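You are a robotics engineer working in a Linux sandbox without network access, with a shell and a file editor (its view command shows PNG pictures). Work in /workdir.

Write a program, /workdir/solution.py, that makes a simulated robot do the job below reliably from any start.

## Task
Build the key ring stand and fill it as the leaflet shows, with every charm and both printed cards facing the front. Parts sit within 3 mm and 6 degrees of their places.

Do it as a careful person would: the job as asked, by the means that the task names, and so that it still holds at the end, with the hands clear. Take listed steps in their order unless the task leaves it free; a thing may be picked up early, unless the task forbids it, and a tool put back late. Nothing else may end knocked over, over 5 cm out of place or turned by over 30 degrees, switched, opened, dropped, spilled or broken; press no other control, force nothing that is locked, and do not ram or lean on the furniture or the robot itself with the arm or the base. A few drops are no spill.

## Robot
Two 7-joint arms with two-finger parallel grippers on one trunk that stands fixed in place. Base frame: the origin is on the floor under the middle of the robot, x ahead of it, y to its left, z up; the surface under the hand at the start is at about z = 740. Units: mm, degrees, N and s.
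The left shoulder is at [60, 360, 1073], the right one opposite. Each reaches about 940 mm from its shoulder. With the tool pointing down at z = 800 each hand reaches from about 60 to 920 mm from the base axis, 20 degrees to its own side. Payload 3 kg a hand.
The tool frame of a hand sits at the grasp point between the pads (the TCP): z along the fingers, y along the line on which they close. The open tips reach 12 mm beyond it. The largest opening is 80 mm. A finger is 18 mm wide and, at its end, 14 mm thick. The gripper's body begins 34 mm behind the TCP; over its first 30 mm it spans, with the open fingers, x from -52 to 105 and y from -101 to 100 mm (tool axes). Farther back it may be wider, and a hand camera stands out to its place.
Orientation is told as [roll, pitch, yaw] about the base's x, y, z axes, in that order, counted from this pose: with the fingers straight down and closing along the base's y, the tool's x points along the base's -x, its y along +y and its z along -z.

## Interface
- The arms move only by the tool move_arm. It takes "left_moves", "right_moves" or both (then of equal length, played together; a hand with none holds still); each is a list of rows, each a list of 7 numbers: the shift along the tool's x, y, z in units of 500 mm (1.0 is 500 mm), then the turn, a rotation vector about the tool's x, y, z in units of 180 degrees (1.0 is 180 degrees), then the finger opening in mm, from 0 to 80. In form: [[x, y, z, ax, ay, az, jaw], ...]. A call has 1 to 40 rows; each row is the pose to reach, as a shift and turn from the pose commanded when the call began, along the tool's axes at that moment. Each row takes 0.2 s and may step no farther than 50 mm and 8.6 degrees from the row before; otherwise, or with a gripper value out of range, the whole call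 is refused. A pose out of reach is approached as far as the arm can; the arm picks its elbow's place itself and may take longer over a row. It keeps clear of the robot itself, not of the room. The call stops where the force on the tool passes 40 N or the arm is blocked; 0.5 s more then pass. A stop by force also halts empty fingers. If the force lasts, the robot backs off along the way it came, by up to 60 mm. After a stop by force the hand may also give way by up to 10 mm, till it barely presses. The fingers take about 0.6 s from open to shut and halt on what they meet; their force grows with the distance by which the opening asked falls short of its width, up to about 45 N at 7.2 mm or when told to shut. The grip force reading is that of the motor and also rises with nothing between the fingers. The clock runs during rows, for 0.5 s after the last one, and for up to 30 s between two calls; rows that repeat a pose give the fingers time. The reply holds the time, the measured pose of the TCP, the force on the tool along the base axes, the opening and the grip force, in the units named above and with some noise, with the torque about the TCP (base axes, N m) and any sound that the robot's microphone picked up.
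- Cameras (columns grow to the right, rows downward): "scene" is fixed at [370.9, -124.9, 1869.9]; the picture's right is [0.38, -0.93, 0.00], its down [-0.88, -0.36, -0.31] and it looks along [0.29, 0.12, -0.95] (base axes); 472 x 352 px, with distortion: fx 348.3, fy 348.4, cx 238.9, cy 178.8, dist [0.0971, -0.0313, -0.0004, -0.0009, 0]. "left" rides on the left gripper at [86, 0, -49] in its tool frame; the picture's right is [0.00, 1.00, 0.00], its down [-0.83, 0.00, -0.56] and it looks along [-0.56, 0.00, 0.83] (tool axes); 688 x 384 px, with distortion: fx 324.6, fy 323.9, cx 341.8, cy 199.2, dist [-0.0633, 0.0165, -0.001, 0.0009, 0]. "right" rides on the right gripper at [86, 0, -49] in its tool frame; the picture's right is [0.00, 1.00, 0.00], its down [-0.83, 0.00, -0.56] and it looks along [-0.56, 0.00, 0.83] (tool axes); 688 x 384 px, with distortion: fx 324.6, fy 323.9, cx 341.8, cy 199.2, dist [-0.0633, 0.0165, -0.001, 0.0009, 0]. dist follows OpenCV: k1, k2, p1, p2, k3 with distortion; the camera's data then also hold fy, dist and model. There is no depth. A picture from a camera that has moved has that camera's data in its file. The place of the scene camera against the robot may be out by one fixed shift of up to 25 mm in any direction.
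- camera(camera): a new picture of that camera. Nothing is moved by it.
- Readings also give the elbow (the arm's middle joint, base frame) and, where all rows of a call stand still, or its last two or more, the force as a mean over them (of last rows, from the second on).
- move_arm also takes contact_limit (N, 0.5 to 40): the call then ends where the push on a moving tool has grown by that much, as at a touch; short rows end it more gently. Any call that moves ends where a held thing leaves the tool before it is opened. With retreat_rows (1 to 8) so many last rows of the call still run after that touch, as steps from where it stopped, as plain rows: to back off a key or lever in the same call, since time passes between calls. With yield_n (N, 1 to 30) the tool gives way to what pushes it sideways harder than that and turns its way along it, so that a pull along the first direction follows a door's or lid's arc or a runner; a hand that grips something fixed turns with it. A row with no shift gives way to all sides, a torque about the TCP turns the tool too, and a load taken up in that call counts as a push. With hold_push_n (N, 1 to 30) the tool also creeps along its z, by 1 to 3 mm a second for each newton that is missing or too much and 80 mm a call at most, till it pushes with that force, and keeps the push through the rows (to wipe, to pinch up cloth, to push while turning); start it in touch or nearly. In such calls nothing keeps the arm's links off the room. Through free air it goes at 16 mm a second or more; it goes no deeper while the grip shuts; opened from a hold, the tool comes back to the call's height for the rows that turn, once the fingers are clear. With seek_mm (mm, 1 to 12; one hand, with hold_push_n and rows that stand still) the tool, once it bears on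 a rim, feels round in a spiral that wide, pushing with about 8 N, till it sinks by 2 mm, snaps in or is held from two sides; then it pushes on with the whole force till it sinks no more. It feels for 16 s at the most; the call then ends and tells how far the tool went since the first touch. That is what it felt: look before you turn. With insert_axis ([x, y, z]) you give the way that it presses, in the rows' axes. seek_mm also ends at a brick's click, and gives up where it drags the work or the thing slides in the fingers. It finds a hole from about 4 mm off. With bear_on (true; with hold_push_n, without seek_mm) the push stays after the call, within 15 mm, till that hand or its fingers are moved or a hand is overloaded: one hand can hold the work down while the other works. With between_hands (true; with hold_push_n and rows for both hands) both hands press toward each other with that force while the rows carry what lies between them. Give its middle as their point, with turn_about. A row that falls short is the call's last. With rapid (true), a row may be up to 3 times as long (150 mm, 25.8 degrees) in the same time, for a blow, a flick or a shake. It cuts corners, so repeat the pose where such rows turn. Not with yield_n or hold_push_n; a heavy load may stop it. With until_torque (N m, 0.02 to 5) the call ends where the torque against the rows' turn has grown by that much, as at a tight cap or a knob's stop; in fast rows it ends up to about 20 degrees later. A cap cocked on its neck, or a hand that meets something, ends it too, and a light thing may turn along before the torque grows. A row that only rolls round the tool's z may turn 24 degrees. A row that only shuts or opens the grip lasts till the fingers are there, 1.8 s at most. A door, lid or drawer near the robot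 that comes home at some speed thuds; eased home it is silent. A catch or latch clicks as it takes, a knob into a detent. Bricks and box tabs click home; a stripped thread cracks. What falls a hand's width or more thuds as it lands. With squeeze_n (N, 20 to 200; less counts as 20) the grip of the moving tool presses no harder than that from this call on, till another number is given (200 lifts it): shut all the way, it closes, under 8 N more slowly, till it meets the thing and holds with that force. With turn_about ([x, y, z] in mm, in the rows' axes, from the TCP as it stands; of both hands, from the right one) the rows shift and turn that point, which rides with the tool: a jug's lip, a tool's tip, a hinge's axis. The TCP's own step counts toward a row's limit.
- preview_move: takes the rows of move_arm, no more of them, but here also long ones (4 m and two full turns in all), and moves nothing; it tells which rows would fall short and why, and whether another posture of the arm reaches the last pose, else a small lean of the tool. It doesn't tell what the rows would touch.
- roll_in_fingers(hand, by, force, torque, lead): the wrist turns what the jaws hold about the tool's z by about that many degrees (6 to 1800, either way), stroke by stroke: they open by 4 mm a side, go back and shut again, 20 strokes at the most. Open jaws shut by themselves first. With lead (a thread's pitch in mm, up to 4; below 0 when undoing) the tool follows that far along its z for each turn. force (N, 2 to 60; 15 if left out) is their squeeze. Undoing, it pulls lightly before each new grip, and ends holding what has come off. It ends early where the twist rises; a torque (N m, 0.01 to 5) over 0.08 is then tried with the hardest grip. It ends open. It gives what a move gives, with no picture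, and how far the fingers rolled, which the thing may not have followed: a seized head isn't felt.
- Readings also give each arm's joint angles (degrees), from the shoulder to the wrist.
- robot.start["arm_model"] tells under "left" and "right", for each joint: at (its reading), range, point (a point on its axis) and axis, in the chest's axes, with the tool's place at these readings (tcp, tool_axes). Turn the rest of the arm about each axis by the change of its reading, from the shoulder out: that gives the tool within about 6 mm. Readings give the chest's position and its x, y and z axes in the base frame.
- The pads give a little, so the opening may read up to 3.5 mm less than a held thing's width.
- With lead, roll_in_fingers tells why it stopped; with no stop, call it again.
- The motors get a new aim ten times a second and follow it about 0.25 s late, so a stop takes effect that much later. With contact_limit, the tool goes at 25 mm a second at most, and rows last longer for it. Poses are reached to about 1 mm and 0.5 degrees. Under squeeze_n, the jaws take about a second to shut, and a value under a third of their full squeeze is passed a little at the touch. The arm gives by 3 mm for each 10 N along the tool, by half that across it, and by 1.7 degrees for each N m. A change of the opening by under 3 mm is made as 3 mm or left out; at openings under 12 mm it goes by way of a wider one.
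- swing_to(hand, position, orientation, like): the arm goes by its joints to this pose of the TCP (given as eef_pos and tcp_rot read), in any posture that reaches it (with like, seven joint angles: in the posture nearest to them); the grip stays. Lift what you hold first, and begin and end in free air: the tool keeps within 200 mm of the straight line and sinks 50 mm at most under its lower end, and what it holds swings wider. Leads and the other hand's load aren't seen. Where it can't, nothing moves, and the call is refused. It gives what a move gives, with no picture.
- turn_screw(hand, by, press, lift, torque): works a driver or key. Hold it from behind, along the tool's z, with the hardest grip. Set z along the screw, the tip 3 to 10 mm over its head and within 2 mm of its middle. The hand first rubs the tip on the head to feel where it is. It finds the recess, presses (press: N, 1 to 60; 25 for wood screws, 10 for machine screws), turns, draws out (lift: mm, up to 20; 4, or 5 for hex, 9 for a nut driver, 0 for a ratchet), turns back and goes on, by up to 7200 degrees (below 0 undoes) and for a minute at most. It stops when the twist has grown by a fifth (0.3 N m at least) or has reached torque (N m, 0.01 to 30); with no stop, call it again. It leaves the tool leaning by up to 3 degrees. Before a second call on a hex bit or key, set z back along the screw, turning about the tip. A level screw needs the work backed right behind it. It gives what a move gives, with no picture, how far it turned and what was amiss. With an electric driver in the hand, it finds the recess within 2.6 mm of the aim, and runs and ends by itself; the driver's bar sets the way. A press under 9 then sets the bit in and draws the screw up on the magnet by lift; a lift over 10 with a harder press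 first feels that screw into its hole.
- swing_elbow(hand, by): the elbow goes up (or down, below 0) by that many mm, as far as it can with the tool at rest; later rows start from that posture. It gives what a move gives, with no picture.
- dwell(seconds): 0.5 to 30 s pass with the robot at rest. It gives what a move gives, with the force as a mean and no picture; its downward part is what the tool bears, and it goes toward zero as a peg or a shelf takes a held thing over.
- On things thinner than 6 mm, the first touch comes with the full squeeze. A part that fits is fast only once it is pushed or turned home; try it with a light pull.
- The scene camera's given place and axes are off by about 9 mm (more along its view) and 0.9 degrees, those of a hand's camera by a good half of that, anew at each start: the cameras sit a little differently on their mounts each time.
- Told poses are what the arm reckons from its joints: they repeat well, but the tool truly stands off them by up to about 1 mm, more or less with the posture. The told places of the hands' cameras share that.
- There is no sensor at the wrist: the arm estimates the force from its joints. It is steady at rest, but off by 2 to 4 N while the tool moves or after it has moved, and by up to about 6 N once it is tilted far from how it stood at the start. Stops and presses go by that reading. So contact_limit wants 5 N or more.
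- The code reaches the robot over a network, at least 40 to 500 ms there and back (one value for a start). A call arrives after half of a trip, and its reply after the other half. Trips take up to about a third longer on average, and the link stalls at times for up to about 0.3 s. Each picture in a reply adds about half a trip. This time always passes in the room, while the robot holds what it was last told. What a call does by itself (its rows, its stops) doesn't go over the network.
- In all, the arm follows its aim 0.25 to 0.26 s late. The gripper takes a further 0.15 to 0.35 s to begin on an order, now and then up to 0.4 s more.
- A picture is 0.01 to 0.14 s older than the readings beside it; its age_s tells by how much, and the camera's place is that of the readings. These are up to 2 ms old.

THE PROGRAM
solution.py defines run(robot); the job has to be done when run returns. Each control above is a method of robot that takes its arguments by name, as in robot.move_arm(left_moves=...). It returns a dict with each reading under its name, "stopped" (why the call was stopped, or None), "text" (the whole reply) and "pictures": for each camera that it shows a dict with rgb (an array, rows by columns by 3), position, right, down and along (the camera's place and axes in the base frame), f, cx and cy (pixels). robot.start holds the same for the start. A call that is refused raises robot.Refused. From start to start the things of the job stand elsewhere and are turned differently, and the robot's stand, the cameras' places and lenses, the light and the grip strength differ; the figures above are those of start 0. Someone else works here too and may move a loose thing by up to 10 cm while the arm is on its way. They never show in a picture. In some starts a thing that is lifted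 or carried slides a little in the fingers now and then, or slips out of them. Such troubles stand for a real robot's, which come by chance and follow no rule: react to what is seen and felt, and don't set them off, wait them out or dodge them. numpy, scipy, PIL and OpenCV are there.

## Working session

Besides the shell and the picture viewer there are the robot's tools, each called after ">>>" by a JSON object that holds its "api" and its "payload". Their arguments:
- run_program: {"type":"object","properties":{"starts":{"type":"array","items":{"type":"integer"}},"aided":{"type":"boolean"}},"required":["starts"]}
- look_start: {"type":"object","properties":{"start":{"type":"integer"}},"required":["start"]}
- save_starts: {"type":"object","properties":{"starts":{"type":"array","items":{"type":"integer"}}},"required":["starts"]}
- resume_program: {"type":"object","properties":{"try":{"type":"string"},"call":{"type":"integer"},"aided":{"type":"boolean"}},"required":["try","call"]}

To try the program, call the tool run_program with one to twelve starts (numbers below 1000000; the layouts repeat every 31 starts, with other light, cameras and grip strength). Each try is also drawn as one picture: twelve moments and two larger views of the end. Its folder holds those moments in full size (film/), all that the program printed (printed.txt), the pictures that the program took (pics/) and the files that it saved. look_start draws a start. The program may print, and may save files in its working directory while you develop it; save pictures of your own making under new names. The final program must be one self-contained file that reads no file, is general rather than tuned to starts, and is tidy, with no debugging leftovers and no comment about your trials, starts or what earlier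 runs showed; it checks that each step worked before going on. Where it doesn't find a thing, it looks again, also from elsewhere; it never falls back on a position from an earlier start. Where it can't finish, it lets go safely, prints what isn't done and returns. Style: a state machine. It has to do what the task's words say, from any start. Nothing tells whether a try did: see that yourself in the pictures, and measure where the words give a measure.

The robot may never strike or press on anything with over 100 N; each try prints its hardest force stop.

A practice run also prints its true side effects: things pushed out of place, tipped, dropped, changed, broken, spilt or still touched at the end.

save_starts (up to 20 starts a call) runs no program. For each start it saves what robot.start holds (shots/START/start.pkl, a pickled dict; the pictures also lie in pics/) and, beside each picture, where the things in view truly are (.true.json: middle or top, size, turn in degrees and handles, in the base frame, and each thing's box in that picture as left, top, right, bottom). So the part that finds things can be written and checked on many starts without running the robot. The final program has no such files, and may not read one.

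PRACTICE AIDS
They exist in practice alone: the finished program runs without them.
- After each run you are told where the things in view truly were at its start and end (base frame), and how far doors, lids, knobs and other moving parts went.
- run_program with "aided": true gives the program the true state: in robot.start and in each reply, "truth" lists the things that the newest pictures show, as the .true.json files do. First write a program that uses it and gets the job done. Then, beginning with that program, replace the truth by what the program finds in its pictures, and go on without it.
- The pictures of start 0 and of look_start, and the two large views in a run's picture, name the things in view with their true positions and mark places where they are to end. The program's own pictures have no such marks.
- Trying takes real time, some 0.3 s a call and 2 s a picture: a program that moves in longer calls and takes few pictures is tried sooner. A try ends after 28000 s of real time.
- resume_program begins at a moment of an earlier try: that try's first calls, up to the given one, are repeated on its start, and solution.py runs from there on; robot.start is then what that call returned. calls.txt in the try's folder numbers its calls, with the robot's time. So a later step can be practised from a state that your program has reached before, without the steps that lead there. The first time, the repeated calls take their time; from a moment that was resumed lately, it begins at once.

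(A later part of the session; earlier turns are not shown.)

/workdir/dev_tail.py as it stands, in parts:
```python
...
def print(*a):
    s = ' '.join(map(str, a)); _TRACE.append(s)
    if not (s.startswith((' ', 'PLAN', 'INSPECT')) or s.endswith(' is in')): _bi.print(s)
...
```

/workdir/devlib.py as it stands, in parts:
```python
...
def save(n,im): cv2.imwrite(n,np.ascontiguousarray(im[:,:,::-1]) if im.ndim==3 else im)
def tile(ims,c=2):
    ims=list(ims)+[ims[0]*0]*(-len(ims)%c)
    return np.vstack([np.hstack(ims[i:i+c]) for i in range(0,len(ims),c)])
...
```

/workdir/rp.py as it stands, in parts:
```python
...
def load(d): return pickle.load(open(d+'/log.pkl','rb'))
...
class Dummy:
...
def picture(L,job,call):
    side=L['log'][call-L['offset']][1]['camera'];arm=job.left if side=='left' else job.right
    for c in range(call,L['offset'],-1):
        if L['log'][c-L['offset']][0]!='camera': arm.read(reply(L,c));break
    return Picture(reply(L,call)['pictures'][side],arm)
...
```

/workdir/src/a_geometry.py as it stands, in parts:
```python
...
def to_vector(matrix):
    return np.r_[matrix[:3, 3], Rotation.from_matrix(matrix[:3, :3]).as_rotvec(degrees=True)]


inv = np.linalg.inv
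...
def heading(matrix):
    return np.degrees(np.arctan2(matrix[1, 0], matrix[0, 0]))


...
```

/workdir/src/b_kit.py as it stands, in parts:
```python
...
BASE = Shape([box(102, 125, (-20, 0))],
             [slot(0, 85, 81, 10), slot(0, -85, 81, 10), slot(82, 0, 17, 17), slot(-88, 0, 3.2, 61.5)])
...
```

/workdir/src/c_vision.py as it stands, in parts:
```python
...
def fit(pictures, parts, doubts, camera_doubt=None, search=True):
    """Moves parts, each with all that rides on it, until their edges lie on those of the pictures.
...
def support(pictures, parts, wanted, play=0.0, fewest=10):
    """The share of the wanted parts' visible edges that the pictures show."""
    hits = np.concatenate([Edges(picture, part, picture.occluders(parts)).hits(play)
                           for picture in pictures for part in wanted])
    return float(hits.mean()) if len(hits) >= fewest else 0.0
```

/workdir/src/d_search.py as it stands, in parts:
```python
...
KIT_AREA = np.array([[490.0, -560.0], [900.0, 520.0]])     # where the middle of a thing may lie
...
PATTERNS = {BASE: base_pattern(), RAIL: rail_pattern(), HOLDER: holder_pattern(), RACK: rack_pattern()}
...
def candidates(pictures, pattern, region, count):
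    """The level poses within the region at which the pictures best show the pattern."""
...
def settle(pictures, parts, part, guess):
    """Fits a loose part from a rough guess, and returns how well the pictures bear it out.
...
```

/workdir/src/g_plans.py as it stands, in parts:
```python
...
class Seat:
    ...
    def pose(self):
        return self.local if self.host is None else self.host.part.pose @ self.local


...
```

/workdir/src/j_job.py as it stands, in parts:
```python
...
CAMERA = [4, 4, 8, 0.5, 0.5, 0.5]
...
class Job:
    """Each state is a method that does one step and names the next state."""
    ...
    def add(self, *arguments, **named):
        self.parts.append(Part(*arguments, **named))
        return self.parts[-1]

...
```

>>> {"api": "run_program", "payload": {"starts": [250,252,253,254,255,257,258,259]}}

```text
start 250: the program ran to its end; ended at 90 s after 57 calls; force stops 0; side effects: none; picture: runs/052_start250/film.png
truly, at the start (base frame, mm): key ring stand base middle [735.0, -30.0, 759.0], turned -90.0 degrees; stepped side middle [795.0, -230.0, 802.0], turned -90.0 degrees; stepped side middle [795.0, -300.0, 802.0], turned -90.0 degrees; slotted rail middle [558.0, -229.0, 761.0], turned -85.0 degrees; slotted rail middle [629.0, -325.0, 761.0], turned -90.0 degrees; slotted rail middle [686.0, -325.0, 761.0], turned -90.0 degrees; carded pig key ring middle [659.0, 238.0, 791.0], turned -90.0 degrees; carded pig key ring middle [584.0, 302.0, 791.0], turned -90.0 degrees; carded pig key ring middle [734.0, 366.0, 791.0], turned -90.0 degrees; carded bear key ring middle [584.0, 174.0, 791.0], turned -90.0 degrees; carded bear key ring middle [734.0, 238.0, 791.0], turned -90.0 degrees; carded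 bear key ring middle [659.0, 366.0, 791.0], turned -90.0 degrees; carded cat key ring middle [584.0, 366.0, 791.0], turned -90.0 degrees; carded cat key ring middle [659.0, 174.0, 791.0], turned -90.0 degrees; carded cat key ring middle [734.0, 302.0, 791.0], turned -90.0 degrees; carded frog key ring middle [659.0, 302.0, 791.0], turned -90.0 degrees
truly, at the end (base frame, mm): key ring stand base middle [690.0, -6.0, 759.0], turned -92.0 degrees; stepped side middle [687.0, -92.0, 802.0], turned -92.0 degrees; stepped side middle [795.0, -300.0, 802.0], turned -90.0 degrees; slotted rail middle [558.0, -229.0, 761.0], turned -85.0 degrees; slotted rail middle [629.0, -325.0, 761.0], turned -90.0 degrees; slotted rail middle [686.0, -325.0, 761.0], turned -90.0 degrees; carded pig key ring middle [659.0, 238.0, 791.0], turned -90.0 degrees; carded pig key ring middle [584.0, 302.0, 791.0], turned -90.0 degrees; carded bear key ring middle [584.0, 174.0, 791.0], turned -90.0 degrees; carded bear key ring middle [734.0, 238.0, 791.0], turned -90.0 degrees; carded bear key ring middle [659.0, 366.0, 791.0], turned -90.0 degrees; carded cat key ring middle [584.0, 366.0, 791.0], turned -90.0 degrees; carded cat key ring middle [659.0, 174.0, 791.0], turned -90.0 degrees; carded frog key ring middle [659.0, 302.0, 791.0], turned -90.0 degrees; carded frog key ring middle [734.0, 174.0, 791.0], turned -90.0 degrees; carded frog key ring middle [584.0, 238.0, 791.0], turned -90.0 degrees
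VARIANT 0 blue 1
choose: no way to put in the left side
not done: left side, rail 1, blue key ring in row 1
END 89.8

start 252: the program ran to its end; ended at 135 s after 77 calls; force stops 0; side effects: none; picture: runs/052_start252/film.png
truly, at the start (base frame, mm): key ring stand base middle [646.0, -52.0, 759.0], turned 179.0 degrees; stepped side middle [795.0, -230.0, 802.0], turned -90.0 degrees; stepped side middle [795.0, -300.0, 802.0], turned -90.0 degrees; slotted rail middle [572.0, -325.0, 761.0], turned -90.0 degrees; slotted rail middle [629.0, -325.0, 761.0], turned -90.0 degrees; slotted rail middle [686.0, -325.0, 761.0], turned -90.0 degrees; carded pig key ring middle [659.0, 238.0, 791.0], turned -90.0 degrees; carded pig key ring middle [584.0, 302.0, 791.0], turned -90.0 degrees; carded pig key ring middle [734.0, 366.0, 791.0], turned -90.0 degrees; carded bear key ring middle [584.0, 174.0, 791.0], turned -90.0 degrees; carded bear key ring middle [734.0, 238.0, 791.0], turned -90.0 degrees; carded bear key ring middle [659.0, 366.0, 791.0], turned -90.0 degrees; carded cat key ring middle [584.0, 366.0, 791.0], turned -90.0 degrees; carded cat key ring middle [659.0, 174.0, 791.0], turned -90.0 degrees; carded cat key ring middle [734.0, 302.0, 791.0], turned -90.0 degrees; carded frog key ring middle [659.0, 302.0, 791.0], turned -90.0 degrees
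truly, at the end (base frame, mm): key ring stand base middle [656.0, -6.0, 759.0], turned -88.0 degrees; stepped side middle [659.0, -90.0, 802.0], turned -88.0 degrees; stepped side middle [795.0, -300.0, 802.0], turned -90.0 degrees; slotted rail middle [572.0, -325.0, 761.0], turned -90.0 degrees; slotted rail middle [629.0, -325.0, 761.0], turned -90.0 degrees; slotted rail middle [686.0, -325.0, 761.0], turned -90.0 degrees; carded pig key ring middle [583.0, 302.0, 791.0], turned -90.0 degrees; carded bear key ring middle [583.0, 174.0, 791.0], turned -90.0 degrees; carded bear key ring middle [733.0, 238.0, 791.0], turned -90.0 degrees; carded bear key ring middle [658.0, 366.0, 791.0], turned -90.0 degrees; carded cat key ring middle [583.0, 366.0, 791.0], turned -90.0 degrees; carded cat key ring middle [658.0, 174.0, 791.0], turned -90.0 degrees; carded frog key ring middle [733.0, 174.0, 791.0], turned -90.0 degrees; carded frog key ring middle [583.0, 238.0, 791.0], turned -90.0 degrees; sign post middle [795.0, -380.0, 851.0], turned 0.0 degrees; black sign middle [815.0, 320.0, 785.0], turned -90.0 degrees
VARIANT 2 yellow 1
choose: no way to put in the left side
not done: left side, rail 3, yellow key ring in row 3
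END 134.9

start 253: the program ran to its end; ended at 172 s after 114 calls; force stops 0; side effects: none; picture: runs/052_start253/film.png
truly, at the start (base frame, mm): key ring stand base middle [717.0, 16.0, 759.0], turned 14.0 degrees; stepped side middle [795.0, -180.0, 802.0], turned -90.0 degrees; stepped side middle [795.0, -250.0, 802.0], turned -90.0 degrees; slotted rail middle [532.0, -166.0, 756.0], turned 90.0 degrees; slotted rail middle [629.0, -275.0, 761.0], turned -90.0 degrees; slotted rail middle [686.0, -275.0, 761.0], turned -90.0 degrees; carded pig key ring middle [659.0, 288.0, 791.0], turned -90.0 degrees; carded pig key ring middle [584.0, 352.0, 791.0], turned -90.0 degrees; carded pig key ring middle [734.0, 416.0, 791.0], turned -90.0 degrees; carded bear key ring middle [584.0, 224.0, 791.0], turned -90.0 degrees; carded bear key ring middle [734.0, 288.0, 791.0], turned -90.0 degrees; carded bear key ring middle [659.0, 416.0, 791.0], turned -90.0 degrees; carded cat key ring middle [584.0, 416.0, 791.0], turned -90.0 degrees; carded cat key ring middle [659.0, 224.0, 791.0], turned -90.0 degrees; carded cat key ring middle [734.0, 352.0, 791.0], turned -90.0 degrees; carded frog key ring middle [659.0, 352.0, 791.0], turned -90.0 degrees
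truly, at the end (base frame, mm): key ring stand base middle [666.0, 0.0, 759.0], turned -92.0 degrees; stepped side middle [668.0, 85.0, 802.0], turned -92.0 degrees; stepped side middle [795.0, -250.0, 802.0], turned -90.0 degrees; slotted rail middle [532.0, -166.0, 756.0], turned 90.0 degrees; slotted rail middle [629.0, -275.0, 761.0], turned -90.0 degrees; slotted rail middle [686.0, -275.0, 761.0], turned -90.0 degrees; carded pig key ring middle [659.0, 288.0, 791.0], turned -90.0 degrees; carded pig key ring middle [584.0, 352.0, 791.0], turned -90.0 degrees; carded pig key ring middle [734.0, 416.0, 791.0], turned -90.0 degrees; carded bear key ring middle [583.0, 224.0, 791.0], turned -90.0 degrees; carded bear key ring middle [734.0, 288.0, 791.0], turned -90.0 degrees; carded bear key ring middle [659.0, 416.0, 791.0], turned -90.0 degrees; carded cat key ring middle [584.0, 416.0, 791.0], turned -90.0 degrees; carded cat key ring middle [658.0, 224.0, 791.0], turned -90.0 degrees; carded cat key ring middle [734.0, 352.0, 791.0], turned -90.0 degrees; carded frog key ring middle [659.0, 352.0, 791.0], turned -90.0 degrees
VARIANT 0 yellow 1
choose: no way to put in the right side
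not done: right side, rail 1, yellow key ring in row 1
END 172.0

start 254: the program ran to its end; ended at 92 s after 58 calls; force stops 0; side effects: none; picture: runs/052_start254/film.png
truly, at the start (base frame, mm): key ring stand base middle [733.0, -63.0, 759.0], turned -89.0 degrees; stepped side middle [795.0, -230.0, 802.0], turned -90.0 degrees; stepped side middle [795.0, -300.0, 802.0], turned -90.0 degrees; slotted rail middle [572.0, -325.0, 761.0], turned -90.0 degrees; slotted rail middle [629.0, -325.0, 761.0], turned -90.0 degrees; slotted rail middle [686.0, -325.0, 761.0], turned -90.0 degrees; carded pig key ring middle [659.0, 238.0, 791.0], turned -90.0 degrees; carded pig key ring middle [584.0, 302.0, 791.0], turned -90.0 degrees; carded pig key ring middle [734.0, 366.0, 791.0], turned -90.0 degrees; carded bear key ring middle [584.0, 174.0, 791.0], turned -90.0 degrees; carded bear key ring middle [734.0, 238.0, 791.0], turned -90.0 degrees; carded bear key ring middle [659.0, 366.0, 791.0], turned -90.0 degrees; carded cat key ring middle [584.0, 366.0, 791.0], turned -90.0 degrees; carded cat key ring middle [659.0, 174.0, 791.0], turned -90.0 degrees; carded cat key ring middle [734.0, 302.0, 791.0], turned -90.0 degrees; carded frog key ring middle [659.0, 302.0, 791.0], turned -90.0 degrees
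truly, at the end (base frame, mm): key ring stand base middle [666.0, -6.0, 759.0], turned -92.0 degrees; stepped side middle [663.0, -91.0, 802.0], turned -92.0 degrees; stepped side middle [795.0, -300.0, 802.0], turned -90.0 degrees; slotted rail middle [572.0, -325.0, 761.0], turned -90.0 degrees; slotted rail middle [629.0, -325.0, 761.0], turned -90.0 degrees; slotted rail middle [686.0, -325.0, 761.0], turned -90.0 degrees; carded pig key ring middle [659.0, 238.0, 791.0], turned -90.0 degrees; carded pig key ring middle [584.0, 302.0, 791.0], turned -90.0 degrees; carded bear key ring middle [584.0, 174.0, 791.0], turned -90.0 degrees; carded bear key ring middle [734.0, 238.0, 791.0], turned -90.0 degrees; carded bear key ring middle [659.0, 366.0, 791.0], turned -90.0 degrees; carded cat key ring middle [584.0, 366.0, 791.0], turned -90.0 degrees; carded cat key ring middle [659.0, 174.0, 791.0], turned -90.0 degrees; carded frog key ring middle [659.0, 302.0, 791.0], turned -90.0 degrees; carded frog key ring middle [734.0, 174.0, 791.0], turned -90.0 degrees; carded frog key ring middle [584.0, 238.0, 791.0], turned -90.0 degrees
VARIANT 2 white -1
choose: no way to put in the left side
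not done: left side, rail 3, white key ring in row 3
END 92.1

start 255: the program ran to its end; ended at 139 s after 73 calls; force stops 0; side effects: none; picture: runs/052_start255/film.png
truly, at the start (base frame, mm): key ring stand base middle [701.0, -18.0, 759.0], turned -164.0 degrees; stepped side middle [795.0, -230.0, 802.0], turned -90.0 degrees; stepped side middle [795.0, -300.0, 802.0], turned -90.0 degrees; slotted rail middle [572.0, -325.0, 761.0], turned -90.0 degrees; slotted rail middle [629.0, -325.0, 761.0], turned -90.0 degrees; slotted rail middle [677.0, -333.0, 761.0], turned -90.0 degrees; carded pig key ring middle [659.0, 238.0, 791.0], turned -90.0 degrees; carded pig key ring middle [584.0, 302.0, 791.0], turned -90.0 degrees; carded pig key ring middle [734.0, 366.0, 791.0], turned -90.0 degrees; carded bear key ring middle [584.0, 174.0, 791.0], turned -90.0 degrees; carded bear key ring middle [734.0, 238.0, 791.0], turned -90.0 degrees; carded bear key ring middle [659.0, 366.0, 791.0], turned -90.0 degrees; carded cat key ring middle [584.0, 366.0, 791.0], turned -90.0 degrees; carded cat key ring middle [659.0, 174.0, 791.0], turned -90.0 degrees; carded cat key ring middle [734.0, 302.0, 791.0], turned -90.0 degrees; carded frog key ring middle [659.0, 302.0, 791.0], turned -90.0 degrees
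truly, at the end (base frame, mm): key ring stand base middle [660.0, -6.0, 759.0], turned -89.0 degrees; stepped side middle [662.0, -91.0, 802.0], turned -89.0 degrees; stepped side middle [795.0, -300.0, 802.0], turned -90.0 degrees; slotted rail middle [572.0, -325.0, 761.0], turned -90.0 degrees; slotted rail middle [629.0, -325.0, 761.0], turned -90.0 degrees; slotted rail middle [677.0, -333.0, 761.0], turned -90.0 degrees; carded pig key ring middle [658.0, 238.0, 791.0], turned -90.0 degrees; carded pig key ring middle [583.0, 302.0, 791.0], turned -90.0 degrees; carded pig key ring middle [733.0, 366.0, 791.0], turned -90.0 degrees; carded bear key ring middle [583.0, 174.0, 791.0], turned -90.0 degrees; carded bear key ring middle [733.0, 238.0, 791.0], turned -90.0 degrees; carded bear key ring middle [658.0, 366.0, 791.0], turned -90.0 degrees; carded cat key ring middle [583.0, 366.0, 791.0], turned -90.0 degrees; carded cat key ring middle [658.0, 174.0, 791.0], turned -90.0 degrees; carded cat key ring middle [733.0, 302.0, 791.0], turned -90.0 degrees; carded frog key ring middle [658.0, 302.0, 791.0], turned -90.0 degrees
VARIANT 2 blue 1
choose: no way to put in the left side
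not done: left side, rail 3, blue key ring in row 3
END 139.3

start 257: the program ran to its end; ended at 228 s after 135 calls; force stops 0; side effects: none; picture: runs/052_start257/film.png
truly, at the start (base frame, mm): key ring stand base middle [735.0, -30.0, 759.0], turned -90.0 degrees; stepped side middle [795.0, -230.0, 802.0], turned -90.0 degrees; stepped side middle [795.0, -300.0, 802.0], turned -90.0 degrees; slotted rail middle [572.0, -325.0, 761.0], turned -90.0 degrees; slotted rail middle [629.0, -325.0, 761.0], turned -90.0 degrees; slotted rail middle [686.0, -295.0, 761.0], turned -94.0 degrees; carded pig key ring middle [659.0, 238.0, 791.0], turned -90.0 degrees; carded pig key ring middle [584.0, 302.0, 791.0], turned -90.0 degrees; carded pig key ring middle [734.0, 366.0, 791.0], turned -90.0 degrees; carded bear key ring middle [584.0, 174.0, 791.0], turned -90.0 degrees; carded bear key ring middle [734.0, 238.0, 791.0], turned -90.0 degrees; carded bear key ring middle [659.0, 366.0, 791.0], turned -90.0 degrees; carded cat key ring middle [584.0, 366.0, 791.0], turned -90.0 degrees; carded cat key ring middle [659.0, 174.0, 791.0], turned -90.0 degrees; carded cat key ring middle [734.0, 302.0, 791.0], turned -90.0 degrees; carded frog key ring middle [659.0, 302.0, 791.0], turned -90.0 degrees
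truly, at the end (base frame, mm): key ring stand base middle [664.0, -6.0, 759.0], turned -92.0 degrees; stepped side middle [661.0, -91.0, 802.0], turned -92.0 degrees; stepped side middle [795.0, -300.0, 802.0], turned -90.0 degrees; slotted rail middle [572.0, -325.0, 761.0], turned -90.0 degrees; slotted rail middle [629.0, -325.0, 761.0], turned -90.0 degrees; slotted rail middle [686.0, -295.0, 761.0], turned -94.0 degrees; carded pig key ring middle [659.0, 238.0, 791.0], turned -90.0 degrees; carded pig key ring middle [584.0, 302.0, 791.0], turned -90.0 degrees; carded pig key ring middle [734.0, 366.0, 791.0], turned -90.0 degrees; carded bear key ring middle [584.0, 174.0, 791.0], turned -90.0 degrees; carded bear key ring middle [734.0, 238.0, 791.0], turned -90.0 degrees; carded bear key ring middle [659.0, 366.0, 791.0], turned -90.0 degrees; carded cat key ring middle [584.0, 366.0, 791.0], turned -90.0 degrees; carded cat key ring middle [659.0, 174.0, 791.0], turned -90.0 degrees; carded cat key ring middle [734.0, 302.0, 791.0], turned -90.0 degrees; carded frog key ring middle [659.0, 302.0, 791.0], turned -90.0 degrees
survey: the base is not to be seen
survey: the base is not to be seen
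survey: the base is not to be seen
VARIANT 2 white -1
choose: no way to put in the left side
not done: left side, rail 3, white key ring in row 3
END 227.5

start 258: the program ran to its end; ended at 109 s after 70 calls; force stops 0; side effects: none; picture: runs/052_start258/film.png
truly, at the start (base frame, mm): key ring stand base middle [735.0, -30.0, 759.0], turned -90.0 degrees; stepped side middle [795.0, -230.0, 802.0], turned -90.0 degrees; stepped side middle [795.0, -300.0, 802.0], turned -90.0 degrees; slotted rail middle [567.0, -248.0, 761.0], turned 86.0 degrees; slotted rail middle [629.0, -325.0, 761.0], turned -90.0 degrees; slotted rail middle [680.0, -357.0, 761.0], turned 92.0 degrees; carded pig key ring middle [659.0, 238.0, 791.0], turned -90.0 degrees; carded pig key ring middle [584.0, 302.0, 791.0], turned -90.0 degrees; carded pig key ring middle [734.0, 366.0, 791.0], turned -90.0 degrees; carded bear key ring middle [584.0, 174.0, 791.0], turned -90.0 degrees; carded bear key ring middle [734.0, 238.0, 791.0], turned -90.0 degrees; carded bear key ring middle [659.0, 366.0, 791.0], turned -90.0 degrees; carded cat key ring middle [584.0, 366.0, 791.0], turned -90.0 degrees; carded cat key ring middle [659.0, 174.0, 791.0], turned -90.0 degrees; carded cat key ring middle [734.0, 302.0, 791.0], turned -90.0 degrees; carded frog key ring middle [659.0, 302.0, 791.0], turned -90.0 degrees
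truly, at the end (base frame, mm): key ring stand base middle [664.0, 4.0, 759.0], turned -92.0 degrees; stepped side middle [660.0, -81.0, 802.0], turned -92.0 degrees; stepped side middle [795.0, -300.0, 802.0], turned -90.0 degrees; slotted rail middle [567.0, -248.0, 761.0], turned 86.0 degrees; slotted rail middle [629.0, -325.0, 761.0], turned -90.0 degrees; slotted rail middle [680.0, -357.0, 761.0], turned 92.0 degrees; carded pig key ring middle [659.0, 238.0, 791.0], turned -90.0 degrees; carded pig key ring middle [584.0, 302.0, 791.0], turned -90.0 degrees; carded pig key ring middle [734.0, 366.0, 791.0], turned -90.0 degrees; carded bear key ring middle [584.0, 174.0, 791.0], turned -90.0 degrees; carded bear key ring middle [734.0, 238.0, 791.0], turned -90.0 degrees; carded bear key ring middle [659.0, 366.0, 791.0], turned -90.0 degrees; carded cat key ring middle [584.0, 366.0, 791.0], turned -90.0 degrees; carded cat key ring middle [658.0, 174.0, 791.0], turned -90.0 degrees; carded cat key ring middle [734.0, 302.0, 791.0], turned -90.0 degrees; carded frog key ring middle [659.0, 302.0, 791.0], turned -90.0 degrees
VARIANT 2 blue -1
choose: no way to put in the left side
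not done: left side, rail 3, blue key ring in row 3
END 109.2

start 259: the program ran to its end; ended at 99 s after 63 calls; force stops 0; side effects: none; picture: runs/052_start259/film.png
truly, at the start (base frame, mm): key ring stand base middle [705.0, -56.0, 759.0], turned 5.0 degrees; stepped side middle [795.0, -230.0, 802.0], turned -90.0 degrees; stepped side middle [795.0, -300.0, 802.0], turned -90.0 degrees; slotted rail middle [572.0, -325.0, 761.0], turned -90.0 degrees; slotted rail middle [629.0, -325.0, 761.0], turned -90.0 degrees; slotted rail middle [686.0, -325.0, 761.0], turned -90.0 degrees; carded pig key ring middle [659.0, 238.0, 791.0], turned -90.0 degrees; carded pig key ring middle [584.0, 302.0, 791.0], turned -90.0 degrees; carded pig key ring middle [734.0, 366.0, 791.0], turned -90.0 degrees; carded bear key ring middle [584.0, 174.0, 791.0], turned -90.0 degrees; carded bear key ring middle [734.0, 238.0, 791.0], turned -90.0 degrees; carded bear key ring middle [659.0, 366.0, 791.0], turned -90.0 degrees; carded cat key ring middle [584.0, 366.0, 791.0], turned -90.0 degrees; carded cat key ring middle [659.0, 174.0, 791.0], turned -90.0 degrees; carded cat key ring middle [734.0, 302.0, 791.0], turned -90.0 degrees; carded frog key ring middle [659.0, 302.0, 791.0], turned -90.0 degrees
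truly, at the end (base frame, mm): key ring stand base middle [663.0, -6.0, 759.0], turned -88.0 degrees; stepped side middle [660.0, 79.0, 802.0], turned -88.0 degrees; stepped side middle [795.0, -300.0, 802.0], turned -90.0 degrees; slotted rail middle [572.0, -325.0, 761.0], turned -90.0 degrees; slotted rail middle [629.0, -325.0, 761.0], turned -90.0 degrees; slotted rail middle [686.0, -325.0, 761.0], turned -90.0 degrees; carded pig key ring middle [659.0, 238.0, 791.0], turned -90.0 degrees; carded pig key ring middle [584.0, 302.0, 791.0], turned -90.0 degrees; carded pig key ring middle [734.0, 366.0, 791.0], turned -90.0 degrees; carded bear key ring middle [584.0, 174.0, 791.0], turned -90.0 degrees; carded bear key ring middle [734.0, 238.0, 791.0], turned -90.0 degrees; carded bear key ring middle [659.0, 366.0, 791.0], turned -90.0 degrees; carded cat key ring middle [584.0, 366.0, 791.0], turned -90.0 degrees; carded cat key ring middle [659.0, 174.0, 791.0], turned -90.0 degrees; carded cat key ring middle [734.0, 302.0, 791.0], turned -90.0 degrees; carded frog key ring middle [659.0, 302.0, 791.0], turned -90.0 degrees
VARIANT 1 white 1
choose: no way to put in the right side
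not done: right side, rail 2, white key ring in row 2
END 99.4
```

```bash
cd /workdir && cat src/d_search.py | sed -n 1,148p; head -c 1500 runs/052_start257/trace.txt
```

```text
# ------------------------------------------------------------------- finding things on the table

KIT_AREA = np.array([[490.0, -560.0], [900.0, 520.0]])     # where the middle of a thing may lie


def ramp(values, start, end):
    return np.clip((values - start) / (end - start), 0, 1)


def local_contrast(brightness, width, full):
    level = np.log(brightness + 10)
    return np.tanh((level - cv2.GaussianBlur(level, (0, 0), width)) / full)


def light_wood(red, green, blue):
    return local_contrast(red + green, 6, 0.15)


def white(red, green, blue):
    return np.maximum(local_contrast(blue, 30, 0.6), 0) * ramp(blue / red, 0.62, 0.75)


def teal(red, green, blue):
    return ramp(red / green, 0.78, 0.62) * ramp(blue / green, 0.6, 0.75) * ramp(blue / green, 1.3, 1.15)


def card_colour(red, green, blue):
    return np.max([ramp(green / red, 0.55, 0.42), ramp(blue / red, 1.3, 1.55),
                   ramp(blue / green, 0.42, 0.3) * ramp(green / red, 0.7, 0.76)], axis=0)


def grid_probes(weight, xs, ys, zs):
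    return np.array([(*point, weight) for point in itertools.product(xs, ys, zs)])


@dataclass
class Pattern:
    """What a thing looks like: a colour measure, and weighted points at which to read it."""
    measure: callable
    probes: np.ndarray
    height: float
    yaws: np.ndarray
    room: tuple = (15, 15)      # no second find this near to the first, along its x and y


def base_pattern():
    """The top is lighter than its holes and than what lies around it."""
    on_top = np.flatnonzero(BASE.normals[:, :, 2].max(1) > 0)[::4]
    points, outward = BASE.points[on_top], BASE.normals[on_top].sum(1) * [1, 1, 0]
    beside = np.where(BASE.widths[on_top, :1] == ENDLESS, 1.5, 3.0)
    probes = [np.c_[points - 3 * outward, np.ones(len(points))],
              np.c_[points + beside * outward, -np.ones(len(points))]]
    return Pattern(light_wood, np.vstack(probes), DECK_Z, np.arange(-90, 90, 2.0), room=(40, 40))


def rail_pattern():
    ys = np.arange(-115, 116, 10.0)
    probes = [grid_probes(1, (-9, 9), ys, [-8]), grid_probes(-0.7, (-25, 25), ys, [-8]),
              grid_probes(-1, (-9, 9), (-136, -128, 128, 136), [-8])]
    return Pattern(white, np.vstack(probes), BOARD_Z + 24, np.arange(-90, 90, 2.0), room=(22, 200))


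def holder_pattern():
    xs, ys = np.arange(-64, 65, 8.0), (90, 20)
    probes = [grid_probes(1, xs, ys, [8]), grid_probes(1, xs[xs > -20], ys, [34]),
              grid_probes(2, xs[xs > 28], ys, [62]),
              grid_probes(-0.5, xs, (110, 55, 0), [8]), grid_probes(-2, xs[xs < -28], ys, [62])]
    return Pattern(teal, np.vstack(probes), DECK_Z, np.arange(-180, 180, 4.0))


def rack_pattern():
    xs, ys, heights = np.array(RACK_ROWS[:3]) - 2, np.add.outer(RACK_COLUMNS, (-17, 17)).ravel(), (12, 32, 48)
    probes = [grid_probes(1, xs, ys, heights), grid_probes(-1, xs - 20, ys, [32]), grid_probes(-1, xs + 20, ys, [32]),
              grid_probes(-2, xs, (-135, -64, 0, 64, 135), [48])]
    return Pattern(card_colour, np.vstack(probes), BOARD_Z + 19, np.arange(-45, 46, 3.0))


PATTERNS = {BASE: base_pattern(), RAIL: rail_pattern(), HOLDER: holder_pattern(), RACK: rack_pattern()}


def plan_view(pictures, images, xs, ys, z):
    """The mean of the images, each drawn onto the level plane at height z."""
    points = np.stack([*np.meshgrid(xs, ys, indexing="ij"), np.full((len(xs), len(ys)), z)], -1)
    total, count = 0.0, 0.5
    for picture, image in zip(pictures, images):
        pixels, inside = picture.project(points)
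        inside &= pixels[..., 1] < picture.fingers_row
        total, count = total + sample(image, pixels) * inside, count + inside
    return (total / count).astype(np.float32)


def candidates(pictures, pattern, region, count):
    """The level poses within the region at which the pictures best show the pattern."""
    cell = 2.5
    rim = int(np.linalg.norm(pattern.probes[:, :2], axis=1).max() / cell) + 2
    xs, ys = (np.arange(low - rim * cell, high + rim * cell, cell) for low, high in region.T)
    images = [pattern.measure(*np.moveaxis(cv2.GaussianBlur(p.rgb, (0, 0), 0.8) + 3, 2, 0)) for p in pictures]
    layers = {z: plan_view(pictures, images, xs, ys, pattern.height + z) for z in set(pattern.probes[:, 2])}
    size = len(xs) - 2 * rim, len(ys) - 2 * rim
    best, best_yaw = np.full(size, -np.inf), np.zeros(size)
    for yaw in pattern.yaws:
        score = np.zeros(size, np.float32)
        cells = np.rint(apply(pose(yaw=yaw), pattern.probes[:, :3])[:, :2] / cell).astype(int) + rim
        for (i, j), (z, weight) in zip(cells, pattern.probes[:, 2:]):
            score += float(weight) * layers[z][i:i + size[0], j:j + size[1]]
        best_yaw[score > best] = yaw
        best = np.maximum(best, score)
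    places = np.stack([*np.meshgrid(xs[rim:-rim], ys[rim:-rim], indexing="ij"), np.zeros(size)], -1)
    found = []
    for _ in range(count):
        peak = np.unravel_index(best.argmax(), size)
        found.append(pose(*places[peak][:2], pattern.height, yaw=best_yaw[peak]))
        best[(np.abs(apply(inv(found[-1]), places)[..., :2]) < pattern.room).all(-1)] = -np.inf
    return found


def settle(pictures, parts, part, guess):
    """Fits a loose part from a rough guess, and returns how well the pictures bear it out.

    The search cannot tell a base from one turned round, or a flat rail from one rolled on an edge.
    """
    family = [other for other in parts if other.rides_on(part)]
    doubt = [4, 4, 3, 0.8, 8, 1.5] if part.shape is RAIL else [6, 6, 0.7, 0.15, 0.15, 1.5]
    results = []
    for roll in (0, -20, 20) if part.shape is RAIL else (0,):
        part.local = guess @ pose(z=-12 - abs(roll) / 7, pitch=roll) @ pose(z=12)
        fit(pictures, parts, {part: doubt})
        for turn in (0, 180) if part.shape is BASE else (0,):
            part.local = part.local @ pose(yaw=turn)
            results.append((support(pictures, parts, family, fewest=100), part.local))
    quality, part.local = max(results, key=lambda result: result[0])
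    return quality


def face_colour(pictures, parts, part):
    """The colour of the bare card of a key ring, as shares of red, green and blue."""
    spots = grid_probes(0, (-1.2, 1.2), (-18, -14, 14, 18), np.arange(8, 43, 5.0))[:, :3]
    seen = []
    for picture in pictures:
        eye = picture.camera[:3, 3]
        sight = unit(apply(inv(part.pose), eye) - spots)
        points = apply(part.pose, spots)
        pixels, inside = picture.project(points)
        clear = inside & (sight[:, 0] * np.sign(spots[:, 0]) > 0.15) & ~picture.occluders(parts).hide(points, eye)
        seen.extend(sample(picture.rgb, pixels[None])[0, clear])
    return np.median(seen / (np.sum(seen, axis=1, keepdims=True) + 1), axis=0) if len(seen) >= 8 else None


  [survey]
    #1 2s move lr n6 [ 540.3  245.  1039.9] e [ 0.3  0.  -0.1 -0.1  0.   0. ] F [-0.4  1.2  0.7] gap 14.4 0.0 
    #2 3s dwel r n0 [ 539.9 -294.3 1039.9] e [-0.1  0.7 -0.1  0.   0.   0. ] F [-0.1  0.6 -0.3] gap 14.2 0.0 
    #3 cam left
    #4 5s dwel r n0 [ 539.9 -294.4 1040. ] e [-0.1  0.6  0.   0.   0.   0. ] F [-0.2  0.9 -0.3] gap 14.2 0.1 
    #5 cam right
    #6 8s move lr n9 [ 689.9  150.  1009.6] e [-0.1  0.  -0.4  0.  -0.   0.1] F [0.2 1.1 0.6] gap 14.4 0.1 
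    #7 9s dwel r n0 [ 690.1 -199.9 1009.8] e [ 0.1  0.1 -0.2 -0.1  0.2  0.1] F [-1.7 -0.5 -0.3] gap 14.2 0.0 
    #8 cam left
    #9 11s dwel r n0 [ 690.1 -199.9 1009.8] e [ 0.1  0.1 -0.2 -0.1  0.2  0.1] F [-1.8 -0.6 -0.2] gap 14.2 0.0 
    #10 cam right
    #11 14s move lr n11 [ 690.3  150.  1010.2] e [ 0.3  0.   0.2  0.2 -0.1 -0.1] F [-1.  -0.1  0. ] gap 14.4 0.0 
    #12 16s dwel r n0 [ 690.2 -200.4 1010.4] e [ 0.2 -0.4  0.4  0.1 -0.1  0.1] F [-1.4 -0.4 -0.8] gap 14.2 0.0 
    #13 cam left
    #14 18s dwel r n0 [ 690.2 -200.5 1010.4] e [ 0.2 -0.5  0.4  0.1 -0.1  0.1] F [-1.3 -0.1 -0.6] gap 14.2 0.1 
    #15 cam right
    #16 21s move lr n11 [ 690.1  150.  1010. ] e [ 0.1 -0.   0.   0.1  0.2  0. ] F [-0.6  0.1 -0.3] gap 14.4 0.1 
    #17 22s dwel r n0 [ 689.7 -199.8 1010.2] e [-0.3  0.2  0.2 -0.2 -0.1 -0.1] F [ 0.  -0.1 -0.3] gap 14.2 0.1 
    #18 cam left
    #19 24s dwel r n0 [ 689.7 -199.8 1010.2] e [-0.3  0.2  0.2 -0.2 -0.1 -0.1] F [ 0.  -0.1 -0.3] gap 14.2 0.1 
    #20 cam right
    #21 28s move
```

```bash
cd /workdir && cat src/c_vision.py; python - <<'E'
from rp import *
L=load('runs/052_start257')
cs=[k for k,l in enumerate(L['log']) if l[0]=='camera'][:10]
ims=[L['log'][k][2]['pictures'][L['log'][k][1]['camera']]['rgb'] for k in cs]
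save('v/x.png',tile([ims[i] for i in (0,1,2,3,4,5)],2))
E
```

```text
# -------------------------------------------------------------------------------------- vision

def told_pose(data):
    """The pose of a camera as the robot tells it."""
    matrix = pose(*data["position"])
    axes = np.array([data["right"], data["down"], data["along"]], float).T
    matrix[:3, :3] = Rotation.from_matrix(axes).as_matrix()
    return matrix


class Picture:
    """A picture of a hand camera, placed by the arm's own readings and the camera's fitted mount."""

    def __init__(self, data, arm, watched=()):
        self.arm, self.hand = arm, arm.pose
        self.hands = [each.fingers() for each in (arm, *watched)]
        self.rgb = data["rgb"].astype(np.float32)
        self.focal = np.array([data["f"], data.get("fy", data["f"])])
        self.centre = np.array([data["cx"], data["cy"]])
        self.distortion = data.get("dist", np.zeros(5))
        smooth = cv2.GaussianBlur(self.rgb, (0, 0), 0.6)
        self.slopes = [cv2.Sobel(smooth, cv2.CV_32F, *order, scale=1 / 8) for order in ((1, 0), (0, 1))]

    @property
    def camera(self):
        return self.hand @ self.arm.mount

    def project(self, points):
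        """Pixel places of points, and whether they lie in the picture."""
        local = apply(inv(self.camera), points)
        depth = np.maximum(local[..., 2], 1.0)
        x, y = np.clip(local[..., 0] / depth, -3, 3), np.clip(local[..., 1] / depth, -3, 3)
        k1, k2, p1, p2, k3 = self.distortion
        r = x * x + y * y
        radial = 1 + r * (k1 + r * (k2 + r * k3))
        bent = np.stack([x * radial + 2 * p1 * x * y + p2 * (r + 2 * x * x),
                         y * radial + 2 * p2 * x * y + p1 * (r + 2 * y * y)], -1)
        pixels = bent * self.focal + self.centre
        size = np.array(self.rgb.shape[1::-1])
        return pixels, (local[..., 2] > 10) & ((pixels > 3) & (pixels < size - 4)).all(-1) & (r < 2)

    def rays(self, pixels):
        """The directions in which these pixels look."""
        lens = np.array([[self.focal[0], 0, self.centre[0]], [0, self.focal[1], self.centre[1]], [0, 0, 1]])
        flat = cv2.undistortPoints(pixels.reshape(-1, 1, 2).astype(float), lens, np.array(self.distortion, float))
        return unit(np.insert(flat.reshape(pixels.shape), 2, 1, axis=-1)) @ self.camera[:3, :3].T

    @property
    def fingers_row(self):
        """The row of the picture at which the fingers begin."""
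        return int(self.project(apply(self.hand, np.array([9.0, 0, 13])))[0][1])

    def occluders(self, parts):
        return Solids(self.hands + [(part.pose, part.shape.bulk) for part in parts if part.shape not in GROUND])


def sample(image, pixels, method=cv2.INTER_LINEAR):
    pixels = pixels.astype(np.float32)
    return cv2.remap(image, pixels[..., 0], pixels[..., 1], method, borderMode=cv2.BORDER_REPLICATE)


class Edges:
    """The edge points of one part that a picture should show, and how they move in it."""

    def __init__(self, picture, part, occluders):
        self.picture, self.part = picture, part
        shape, frame, eye = part.shape, part.pose, picture.camera[:3, 3]
        sight = apply(inv(frame), eye) - shape.points
        scale = picture.focal[0] / np.linalg.norm(sight, axis=1)
        facing = np.einsum("nfk,nk->nf", shape.normals, unit(sight))
        wide_faces = (facing * shape.widths * scale[:, None] > 2.5).all(1)
        outline = (facing > 0).sum(1) == 1
        sideways = np.abs((unit(sight) * shape.along).sum(1)) < 0.96
        points = apply(frame, shape.points)
        keep = np.flatnonzero((outline | wide_faces) & sideways & picture.project(points)[1])
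        keep = keep[~occluders.hide(apply(frame, shape.lookouts[keep]), eye)]
        self.points, self.strand = points[keep], shape.strand[keep]
        self.trust = 2 / (1 + np.bincount(self.strand, minlength=1)[self.strand] / 8)   # one edge's points err alike
        self.pixels = picture.project(self.points)[0]
        motion = np.stack([picture.project(self.points + 0.01 * axis)[0] - self.pixels for axis in np.eye(3)], -1)
        self.tangent = unit(np.einsum("nik,nk->ni", motion, shape.along[keep] @ frame[:3, :3].T))
        self.normal = self.tangent[:, ::-1] * [1, -1]
        self.gradient = np.einsum("ni,nik->nk", self.normal, motion) / 0.01

    def jacobian(self, frame):
        """Pixels across the edge for each mm and degree of motion in the given frame."""
        turning = np.radians(np.cross(self.points - frame[:3, 3], self.gradient))
        return np.c_[self.gradient @ frame[:3, :3], turning @ frame[:3, :3]]

    def strength(self, offsets):
        """How strong a like-directed edge is at these offsets across each point, from 0 to 1."""
        if not len(self.points):
            return np.zeros((0, len(offsets)))
        pixels = self.pixels[:, None] + offsets[:, None] * self.normal[:, None]
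        du, dv = (sample(slope, pixels, cv2.INTER_CUBIC) for slope in self.picture.slopes)
        across, along = (np.linalg.norm(du * way[:, None, :1] + dv * way[:, None, 1:], axis=2)
                         for way in (self.normal, self.tangent))
        contrast = np.maximum(np.sqrt(np.maximum(across ** 2 - 2 * along ** 2, 0)) - 1.0, 0)
        return contrast / (contrast + 8.0)

    def hits(self, play=0.0):
        """For each point, whether the picture has an edge on it, give or take play mm."""
        offsets, window = np.arange(-7, 7.1, 0.5), np.hypot(1, play * np.linalg.norm(self.gradient, axis=1))
        measured, weight = nearest_peaks(self.strength(offsets), offsets, 0 * window, window[:, None])
        return (np.abs(measured) < window) & (weight > 0.15)


def nearest_peaks(strength, offsets, expected, window):
    """For each point the offset and strength of the best edge near the expected offset."""
    before, here, after = strength[:, :-2], strength[:, 1:-1], strength[:, 2:]
    merit = np.where((here > before) & (here >= after), here, 0)
    merit = merit * np.exp(-0.5 * ((offsets[1:-1] - expected[:, None]) / window) ** 2)
    rows, best = np.arange(len(strength)), merit.argmax(1)
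    a, b, c = before[rows, best], here[rows, best], after[rows, best]
    between = np.clip(0.5 * (a - c) / np.minimum(a - 2 * b + c, -1e-9), -0.5, 0.5)
    found = merit[rows, best] > 0.02
    return offsets[1 + best] + between * (offsets[1] - offsets[0]), np.where(found, b, 0)


def best_step(jacobian, strength, offsets):
    """Searches the whole range of doubt (one unit per unknown) for the step that meets most edges."""
    random = np.random.default_rng(0)
    rows = random.permutation(len(jacobian))[:700]
    jacobian, strength = jacobian[rows], strength[rows]
    mean, spread = np.zeros(jacobian.shape[1]), np.eye(jacobian.shape[1])
    for blur in (4, 3, 3, 2, 2, 1, 1):
        steps = random.multivariate_normal(mean, spread, 1200)
        columns = np.rint((steps @ jacobian.T - offsets[0]) / (offsets[1] - offsets[0])).astype(int)
        met = gaussian_filter1d(strength, blur, axis=1)[np.arange(len(rows)), columns.clip(0, len(offsets) - 1)]
        elite = steps[np.argsort(0.2 * (steps ** 2).sum(1) - met.sum(1))[:30]]
        mean, spread = elite.mean(0), 2 * np.cov(elite.T) + 1e-4 * np.eye(len(mean))
    return elite[0]


def fit(pictures, parts, doubts, camera_doubt=None, search=True):
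    """Moves parts, each with all that rides on it, until their edges lie on those of the pictures.

    doubts maps each free part to the likely error of its pose along and about its own axes. With
    camera_doubt the mount of the pictures' camera is fitted along with them.
    """
    arm, free = pictures[0].arm, list(doubts)
    priors = [part.local for part in free] + [arm.mount]
    scale = np.concatenate([*doubts.values(), np.zeros(6) if camera_doubt is None else camera_doubt])
    total = np.zeros(len(scale))
    for searching in ([True] if search else []) + [False, False]:
        found, blocks = [], []
        for picture in pictures:
            occluders = picture.occluders(parts)
            for part in parts:
                if any(part.rides_on(mover) for mover in free):
                    edges = Edges(picture, part, occluders)
                    found.append(edges)
                    blocks.append(np.hstack([edges.jacobian(mover.pose) * part.rides_on(mover) for mover in free]
                                            + [-edges.jacobian(picture.camera)]))
        jacobian = np.vstack(blocks) * scale
        if len(jacobian) < 6:
            return
        reach = np.clip(3 * np.percentile(np.linalg.norm(jacobian, axis=1), 90), 6, 45) if searching else 6
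        offsets = np.arange(-reach, reach, 0.5)
        strength = np.vstack([edges.strength(offsets) for edges in found])
        trust = np.concatenate([edges.trust for edges in found])
        step = best_step(jacobian, strength * trust[:, None], offsets) if searching else np.zeros(len(scale))
        for window in (2.0, 1.5, 1.0, 1.0):
            measured, weight = nearest_peaks(strength, offsets, jacobian @ step, window)
            weight = trust * weight / (1 + (2 * (measured - jacobian @ step) / window) ** 2)
            normal = jacobian.T @ (jacobian * weight[:, None]) + np.eye(len(scale))
            step = np.linalg.solve(normal, jacobian.T @ (weight * measured) - total)
        total += step
        *locals_, arm.mount = (prior @ from_vector(change)
                               for prior, change in zip(priors, (total * scale).reshape(-1, 6)))
        for part, local in zip(free, locals_):
            part.local = local


def support(pictures, parts, wanted, play=0.0, fewest=10):
    """The share of the wanted parts' visible edges that the pictures show."""
    hits = np.concatenate([Edges(picture, part, picture.occluders(parts)).hits(play)
                           for picture in pictures for part in wanted])
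    return float(hits.mean()) if len(hits) >= fewest else 0.0
```

View /workdir/v/x.png

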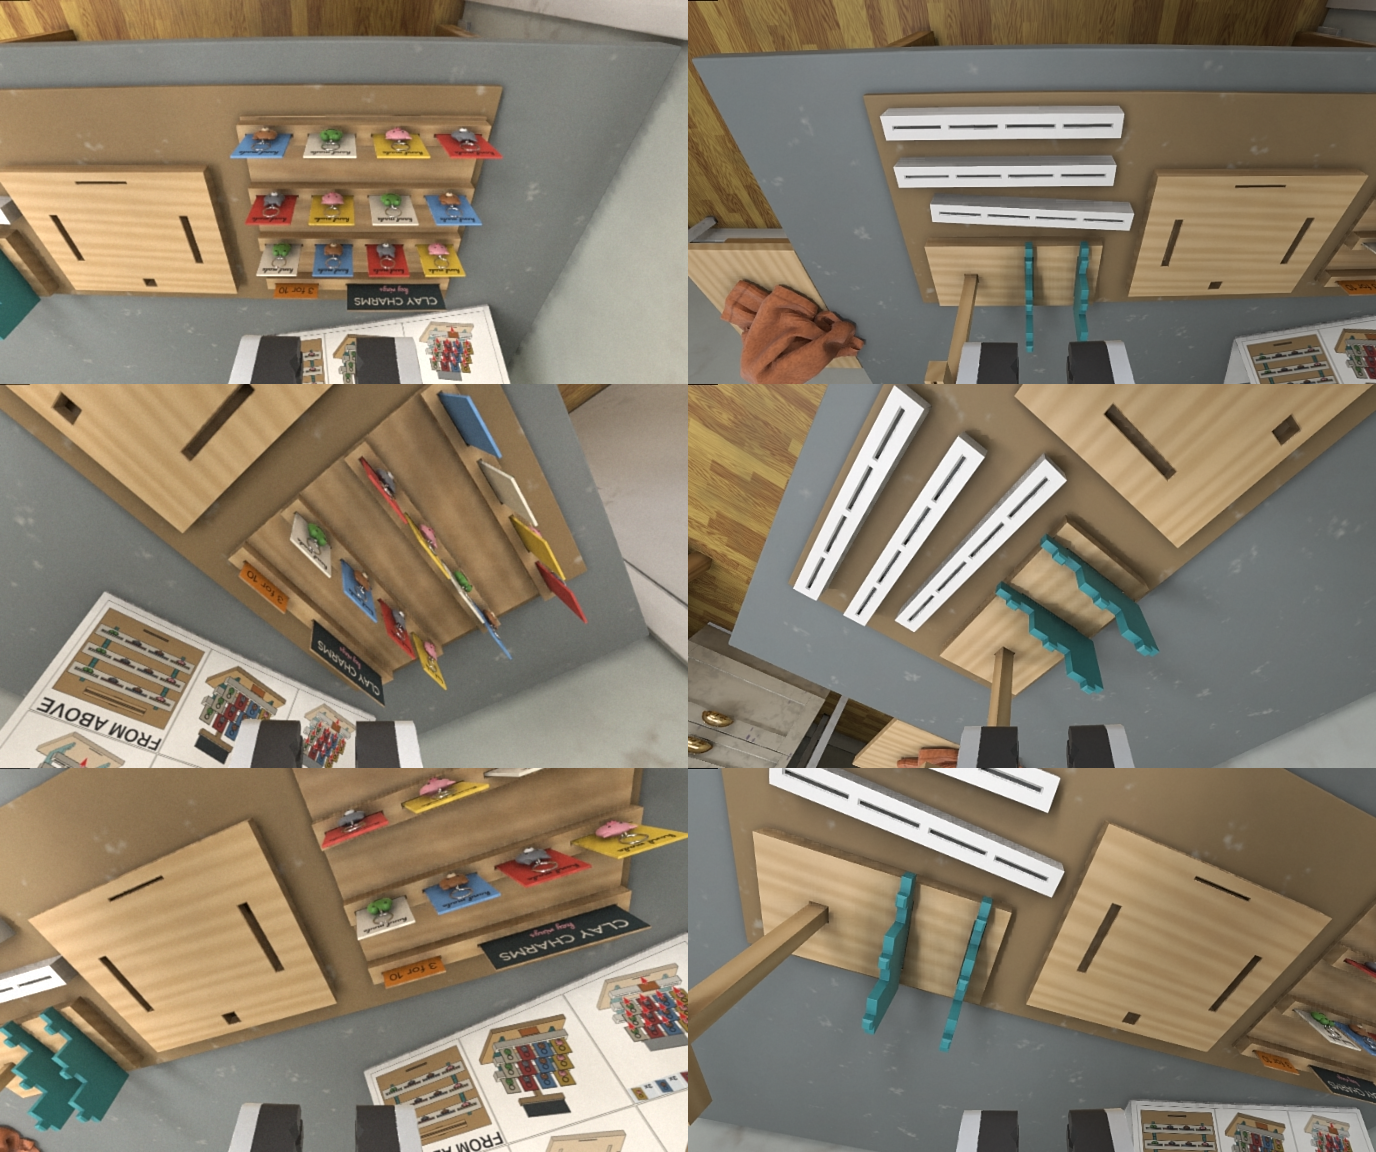

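```bash
cd /workdir && cat > t86.py <<'E'
from rp import *
import sys
L=load(sys.argv[1])
for rnd in range(int(sys.argv[2])):
    job=Job(Dummy(L['log'][0][2]))
    cs=[k for k,l in enumerate(L['log']) if l[0]=='camera'][10*rnd:10*rnd+10]
    P=[picture(L,job,c) for c in cs];pictures={a:[p for p in P if p.arm is a] for a in job.arms}
    job.parts=[];job.base=job.add('base',BASE,np.eye(4))
    for guess in candidates(P,PATTERNS[BASE],KIT_AREA,5)[:3]:
        out=[]
        for arm in job.arms:
            job.base.local,arm.mount=guess,arm.told_mount
            fit(pictures[arm],job.parts,{job.base:[4,4,0.3,0.05,0.05,1.5]},CAMERA)
            out+=[arm.side,job.base.pose[:3,3].round(1),round(heading(job.base.pose),1),to_vector(inv(arm.told_mount)@arm.mount).round(1),round(support(pictures[arm],job.parts,[job.base]),2)]
        q=settle(pictures[job.right],job.parts,job.base,job.base.local)
        print(rnd,guess[:2,3],heading(guess),*out,'q',round(q,2))
E
python t86.py runs/052_start257 4
```

```text
0 [715.  262.5] 0.0 left [703.8 265.3 769. ] -0.2 [-0.1 -2.6 11.5 -0.3  0.1 -0. ] 0.47 right [709.  255.9 769. ] -1.4 [ 2.1  6.2  1.7  1.  -0.2  0.1] 0.44 q 0.49
0 [692.5 302.5] -89.99999999999999 left [691.6 300.7 769. ] -91.8 [ 3.5  2.7 -0.7  0.6 -0.2  0.2] 0.31 right [693.3 293.5 768.9] -89.2 [  0.4  10.6 -21.1  -0.8  -0.4  -0.2] 0.54 q 0.52
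0 [ 745. -335.] -89.99999999999999 left [ 736.3 -327.2  769. ] -89.6 [ 11.1   1.6 -13.3  -1.1   0.7  -0.4] 0.32 right [ 748.6 -329.9  769. ] -89.8 [ -1.4  -1.1 -27.   -0.2  -0.2   0.1] 0.37 q 0.34
1 [ 742.5 -335. ] -89.99999999999999 left [ 737.1 -322.9  769. ] -89.0 [ 2.4  1.3  2.4  0.2 -0.3 -0.2] 0.45 right [ 743.8 -328.9  769. ] -90.1 [ -1.3  -1.9 -24.2  -0.2  -0.3   0.4] 0.33 q 0.33
1 [872.5 307.5] -89.99999999999999 left [879.6 313.2 769. ] -88.0 [ -1.9  -6.7 -16.6  -0.9   0.1  -0.3] 0.27 right [869.8 300.3 769. ] -89.3 [ 1.9 -0.1 -7.4  0.4 -0.2  0.1] 0.27 q 0.26
1 [715. 260.] 0.0 left [709.1 264.8 769. ] -3.2 [-1.1  2.8  1.4  0.4  0.2 -0.1] 0.3 right [706.3 250.5 769. ] -0.5 [-2.1 -3.8  0.3  0.6 -0.4  0.8] 0.58 q 0.58
2 [695.  262.5] 0.0 left [694.9 265.7 769. ] 0.1 [ 2.6  2.3 17.3  0.3 -0.4  0.1] 0.44 right [696.1 252.  769. ] 0.8 [ 4.3 -2.7 -4.7  0.5 -0.4 -0.3] 0.57 q 0.57
2 [737.5 -37.5] 0.0 left [735.  -31.7 769. ] -0.2 [ 3.6 -4.7 13.7 -0.5 -0.5 -0. ] 0.88 right [735.1 -30.6 769. ] -0.1 [-2.  -8.1  5.3  0.  -0.2  0.5] 0.89 q 0.89
2 [717.5 185. ] 88.0 left [724.3 191.3 769. ] 89.4 [ 2.7  0.2 -5.5 -0.7 -0.5  0.5] 0.45 right [723.2 192.8 769. ] 89.7 [ 0.3 -2.3 -2.5  0.3 -0.1 -0.2] 0.28 q 0.3
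3 [715.  262.5] 0.0 left [704.8 263.5 769. ] -0.7 [ 0.4 -2.6 12.8 -0.3 -0.1  0.6] 0.5 right [707.8 256.4 769. ] -0.9 [-1.8  1.3 -5.1  0.7 -0.7  1.4] 0.67 q 0.67
3 [692.5 302.5] -89.99999999999999 left [691.6 302.3 769. ] -91.8 [ 5.   1.5  0.2  0.5 -0.1  0.1] 0.32 right [693.4 293.6 768.9] -89.3 [ -0.2  10.6 -21.5  -0.7  -0.4  -0.1] 0.51 q 0.44
3 [ 745. -335.] -89.99999999999999 left [ 740.2 -330.7  769. ] -89.9 [ 9.5 10.  -5.8 -0.9  0.3  0.1] 0.36 right [ 747.6 -329.9  769. ] -90.3 [ -0.6  -0.9 -26.5  -0.1  -0.5   0.4] 0.36 q 0.35
```

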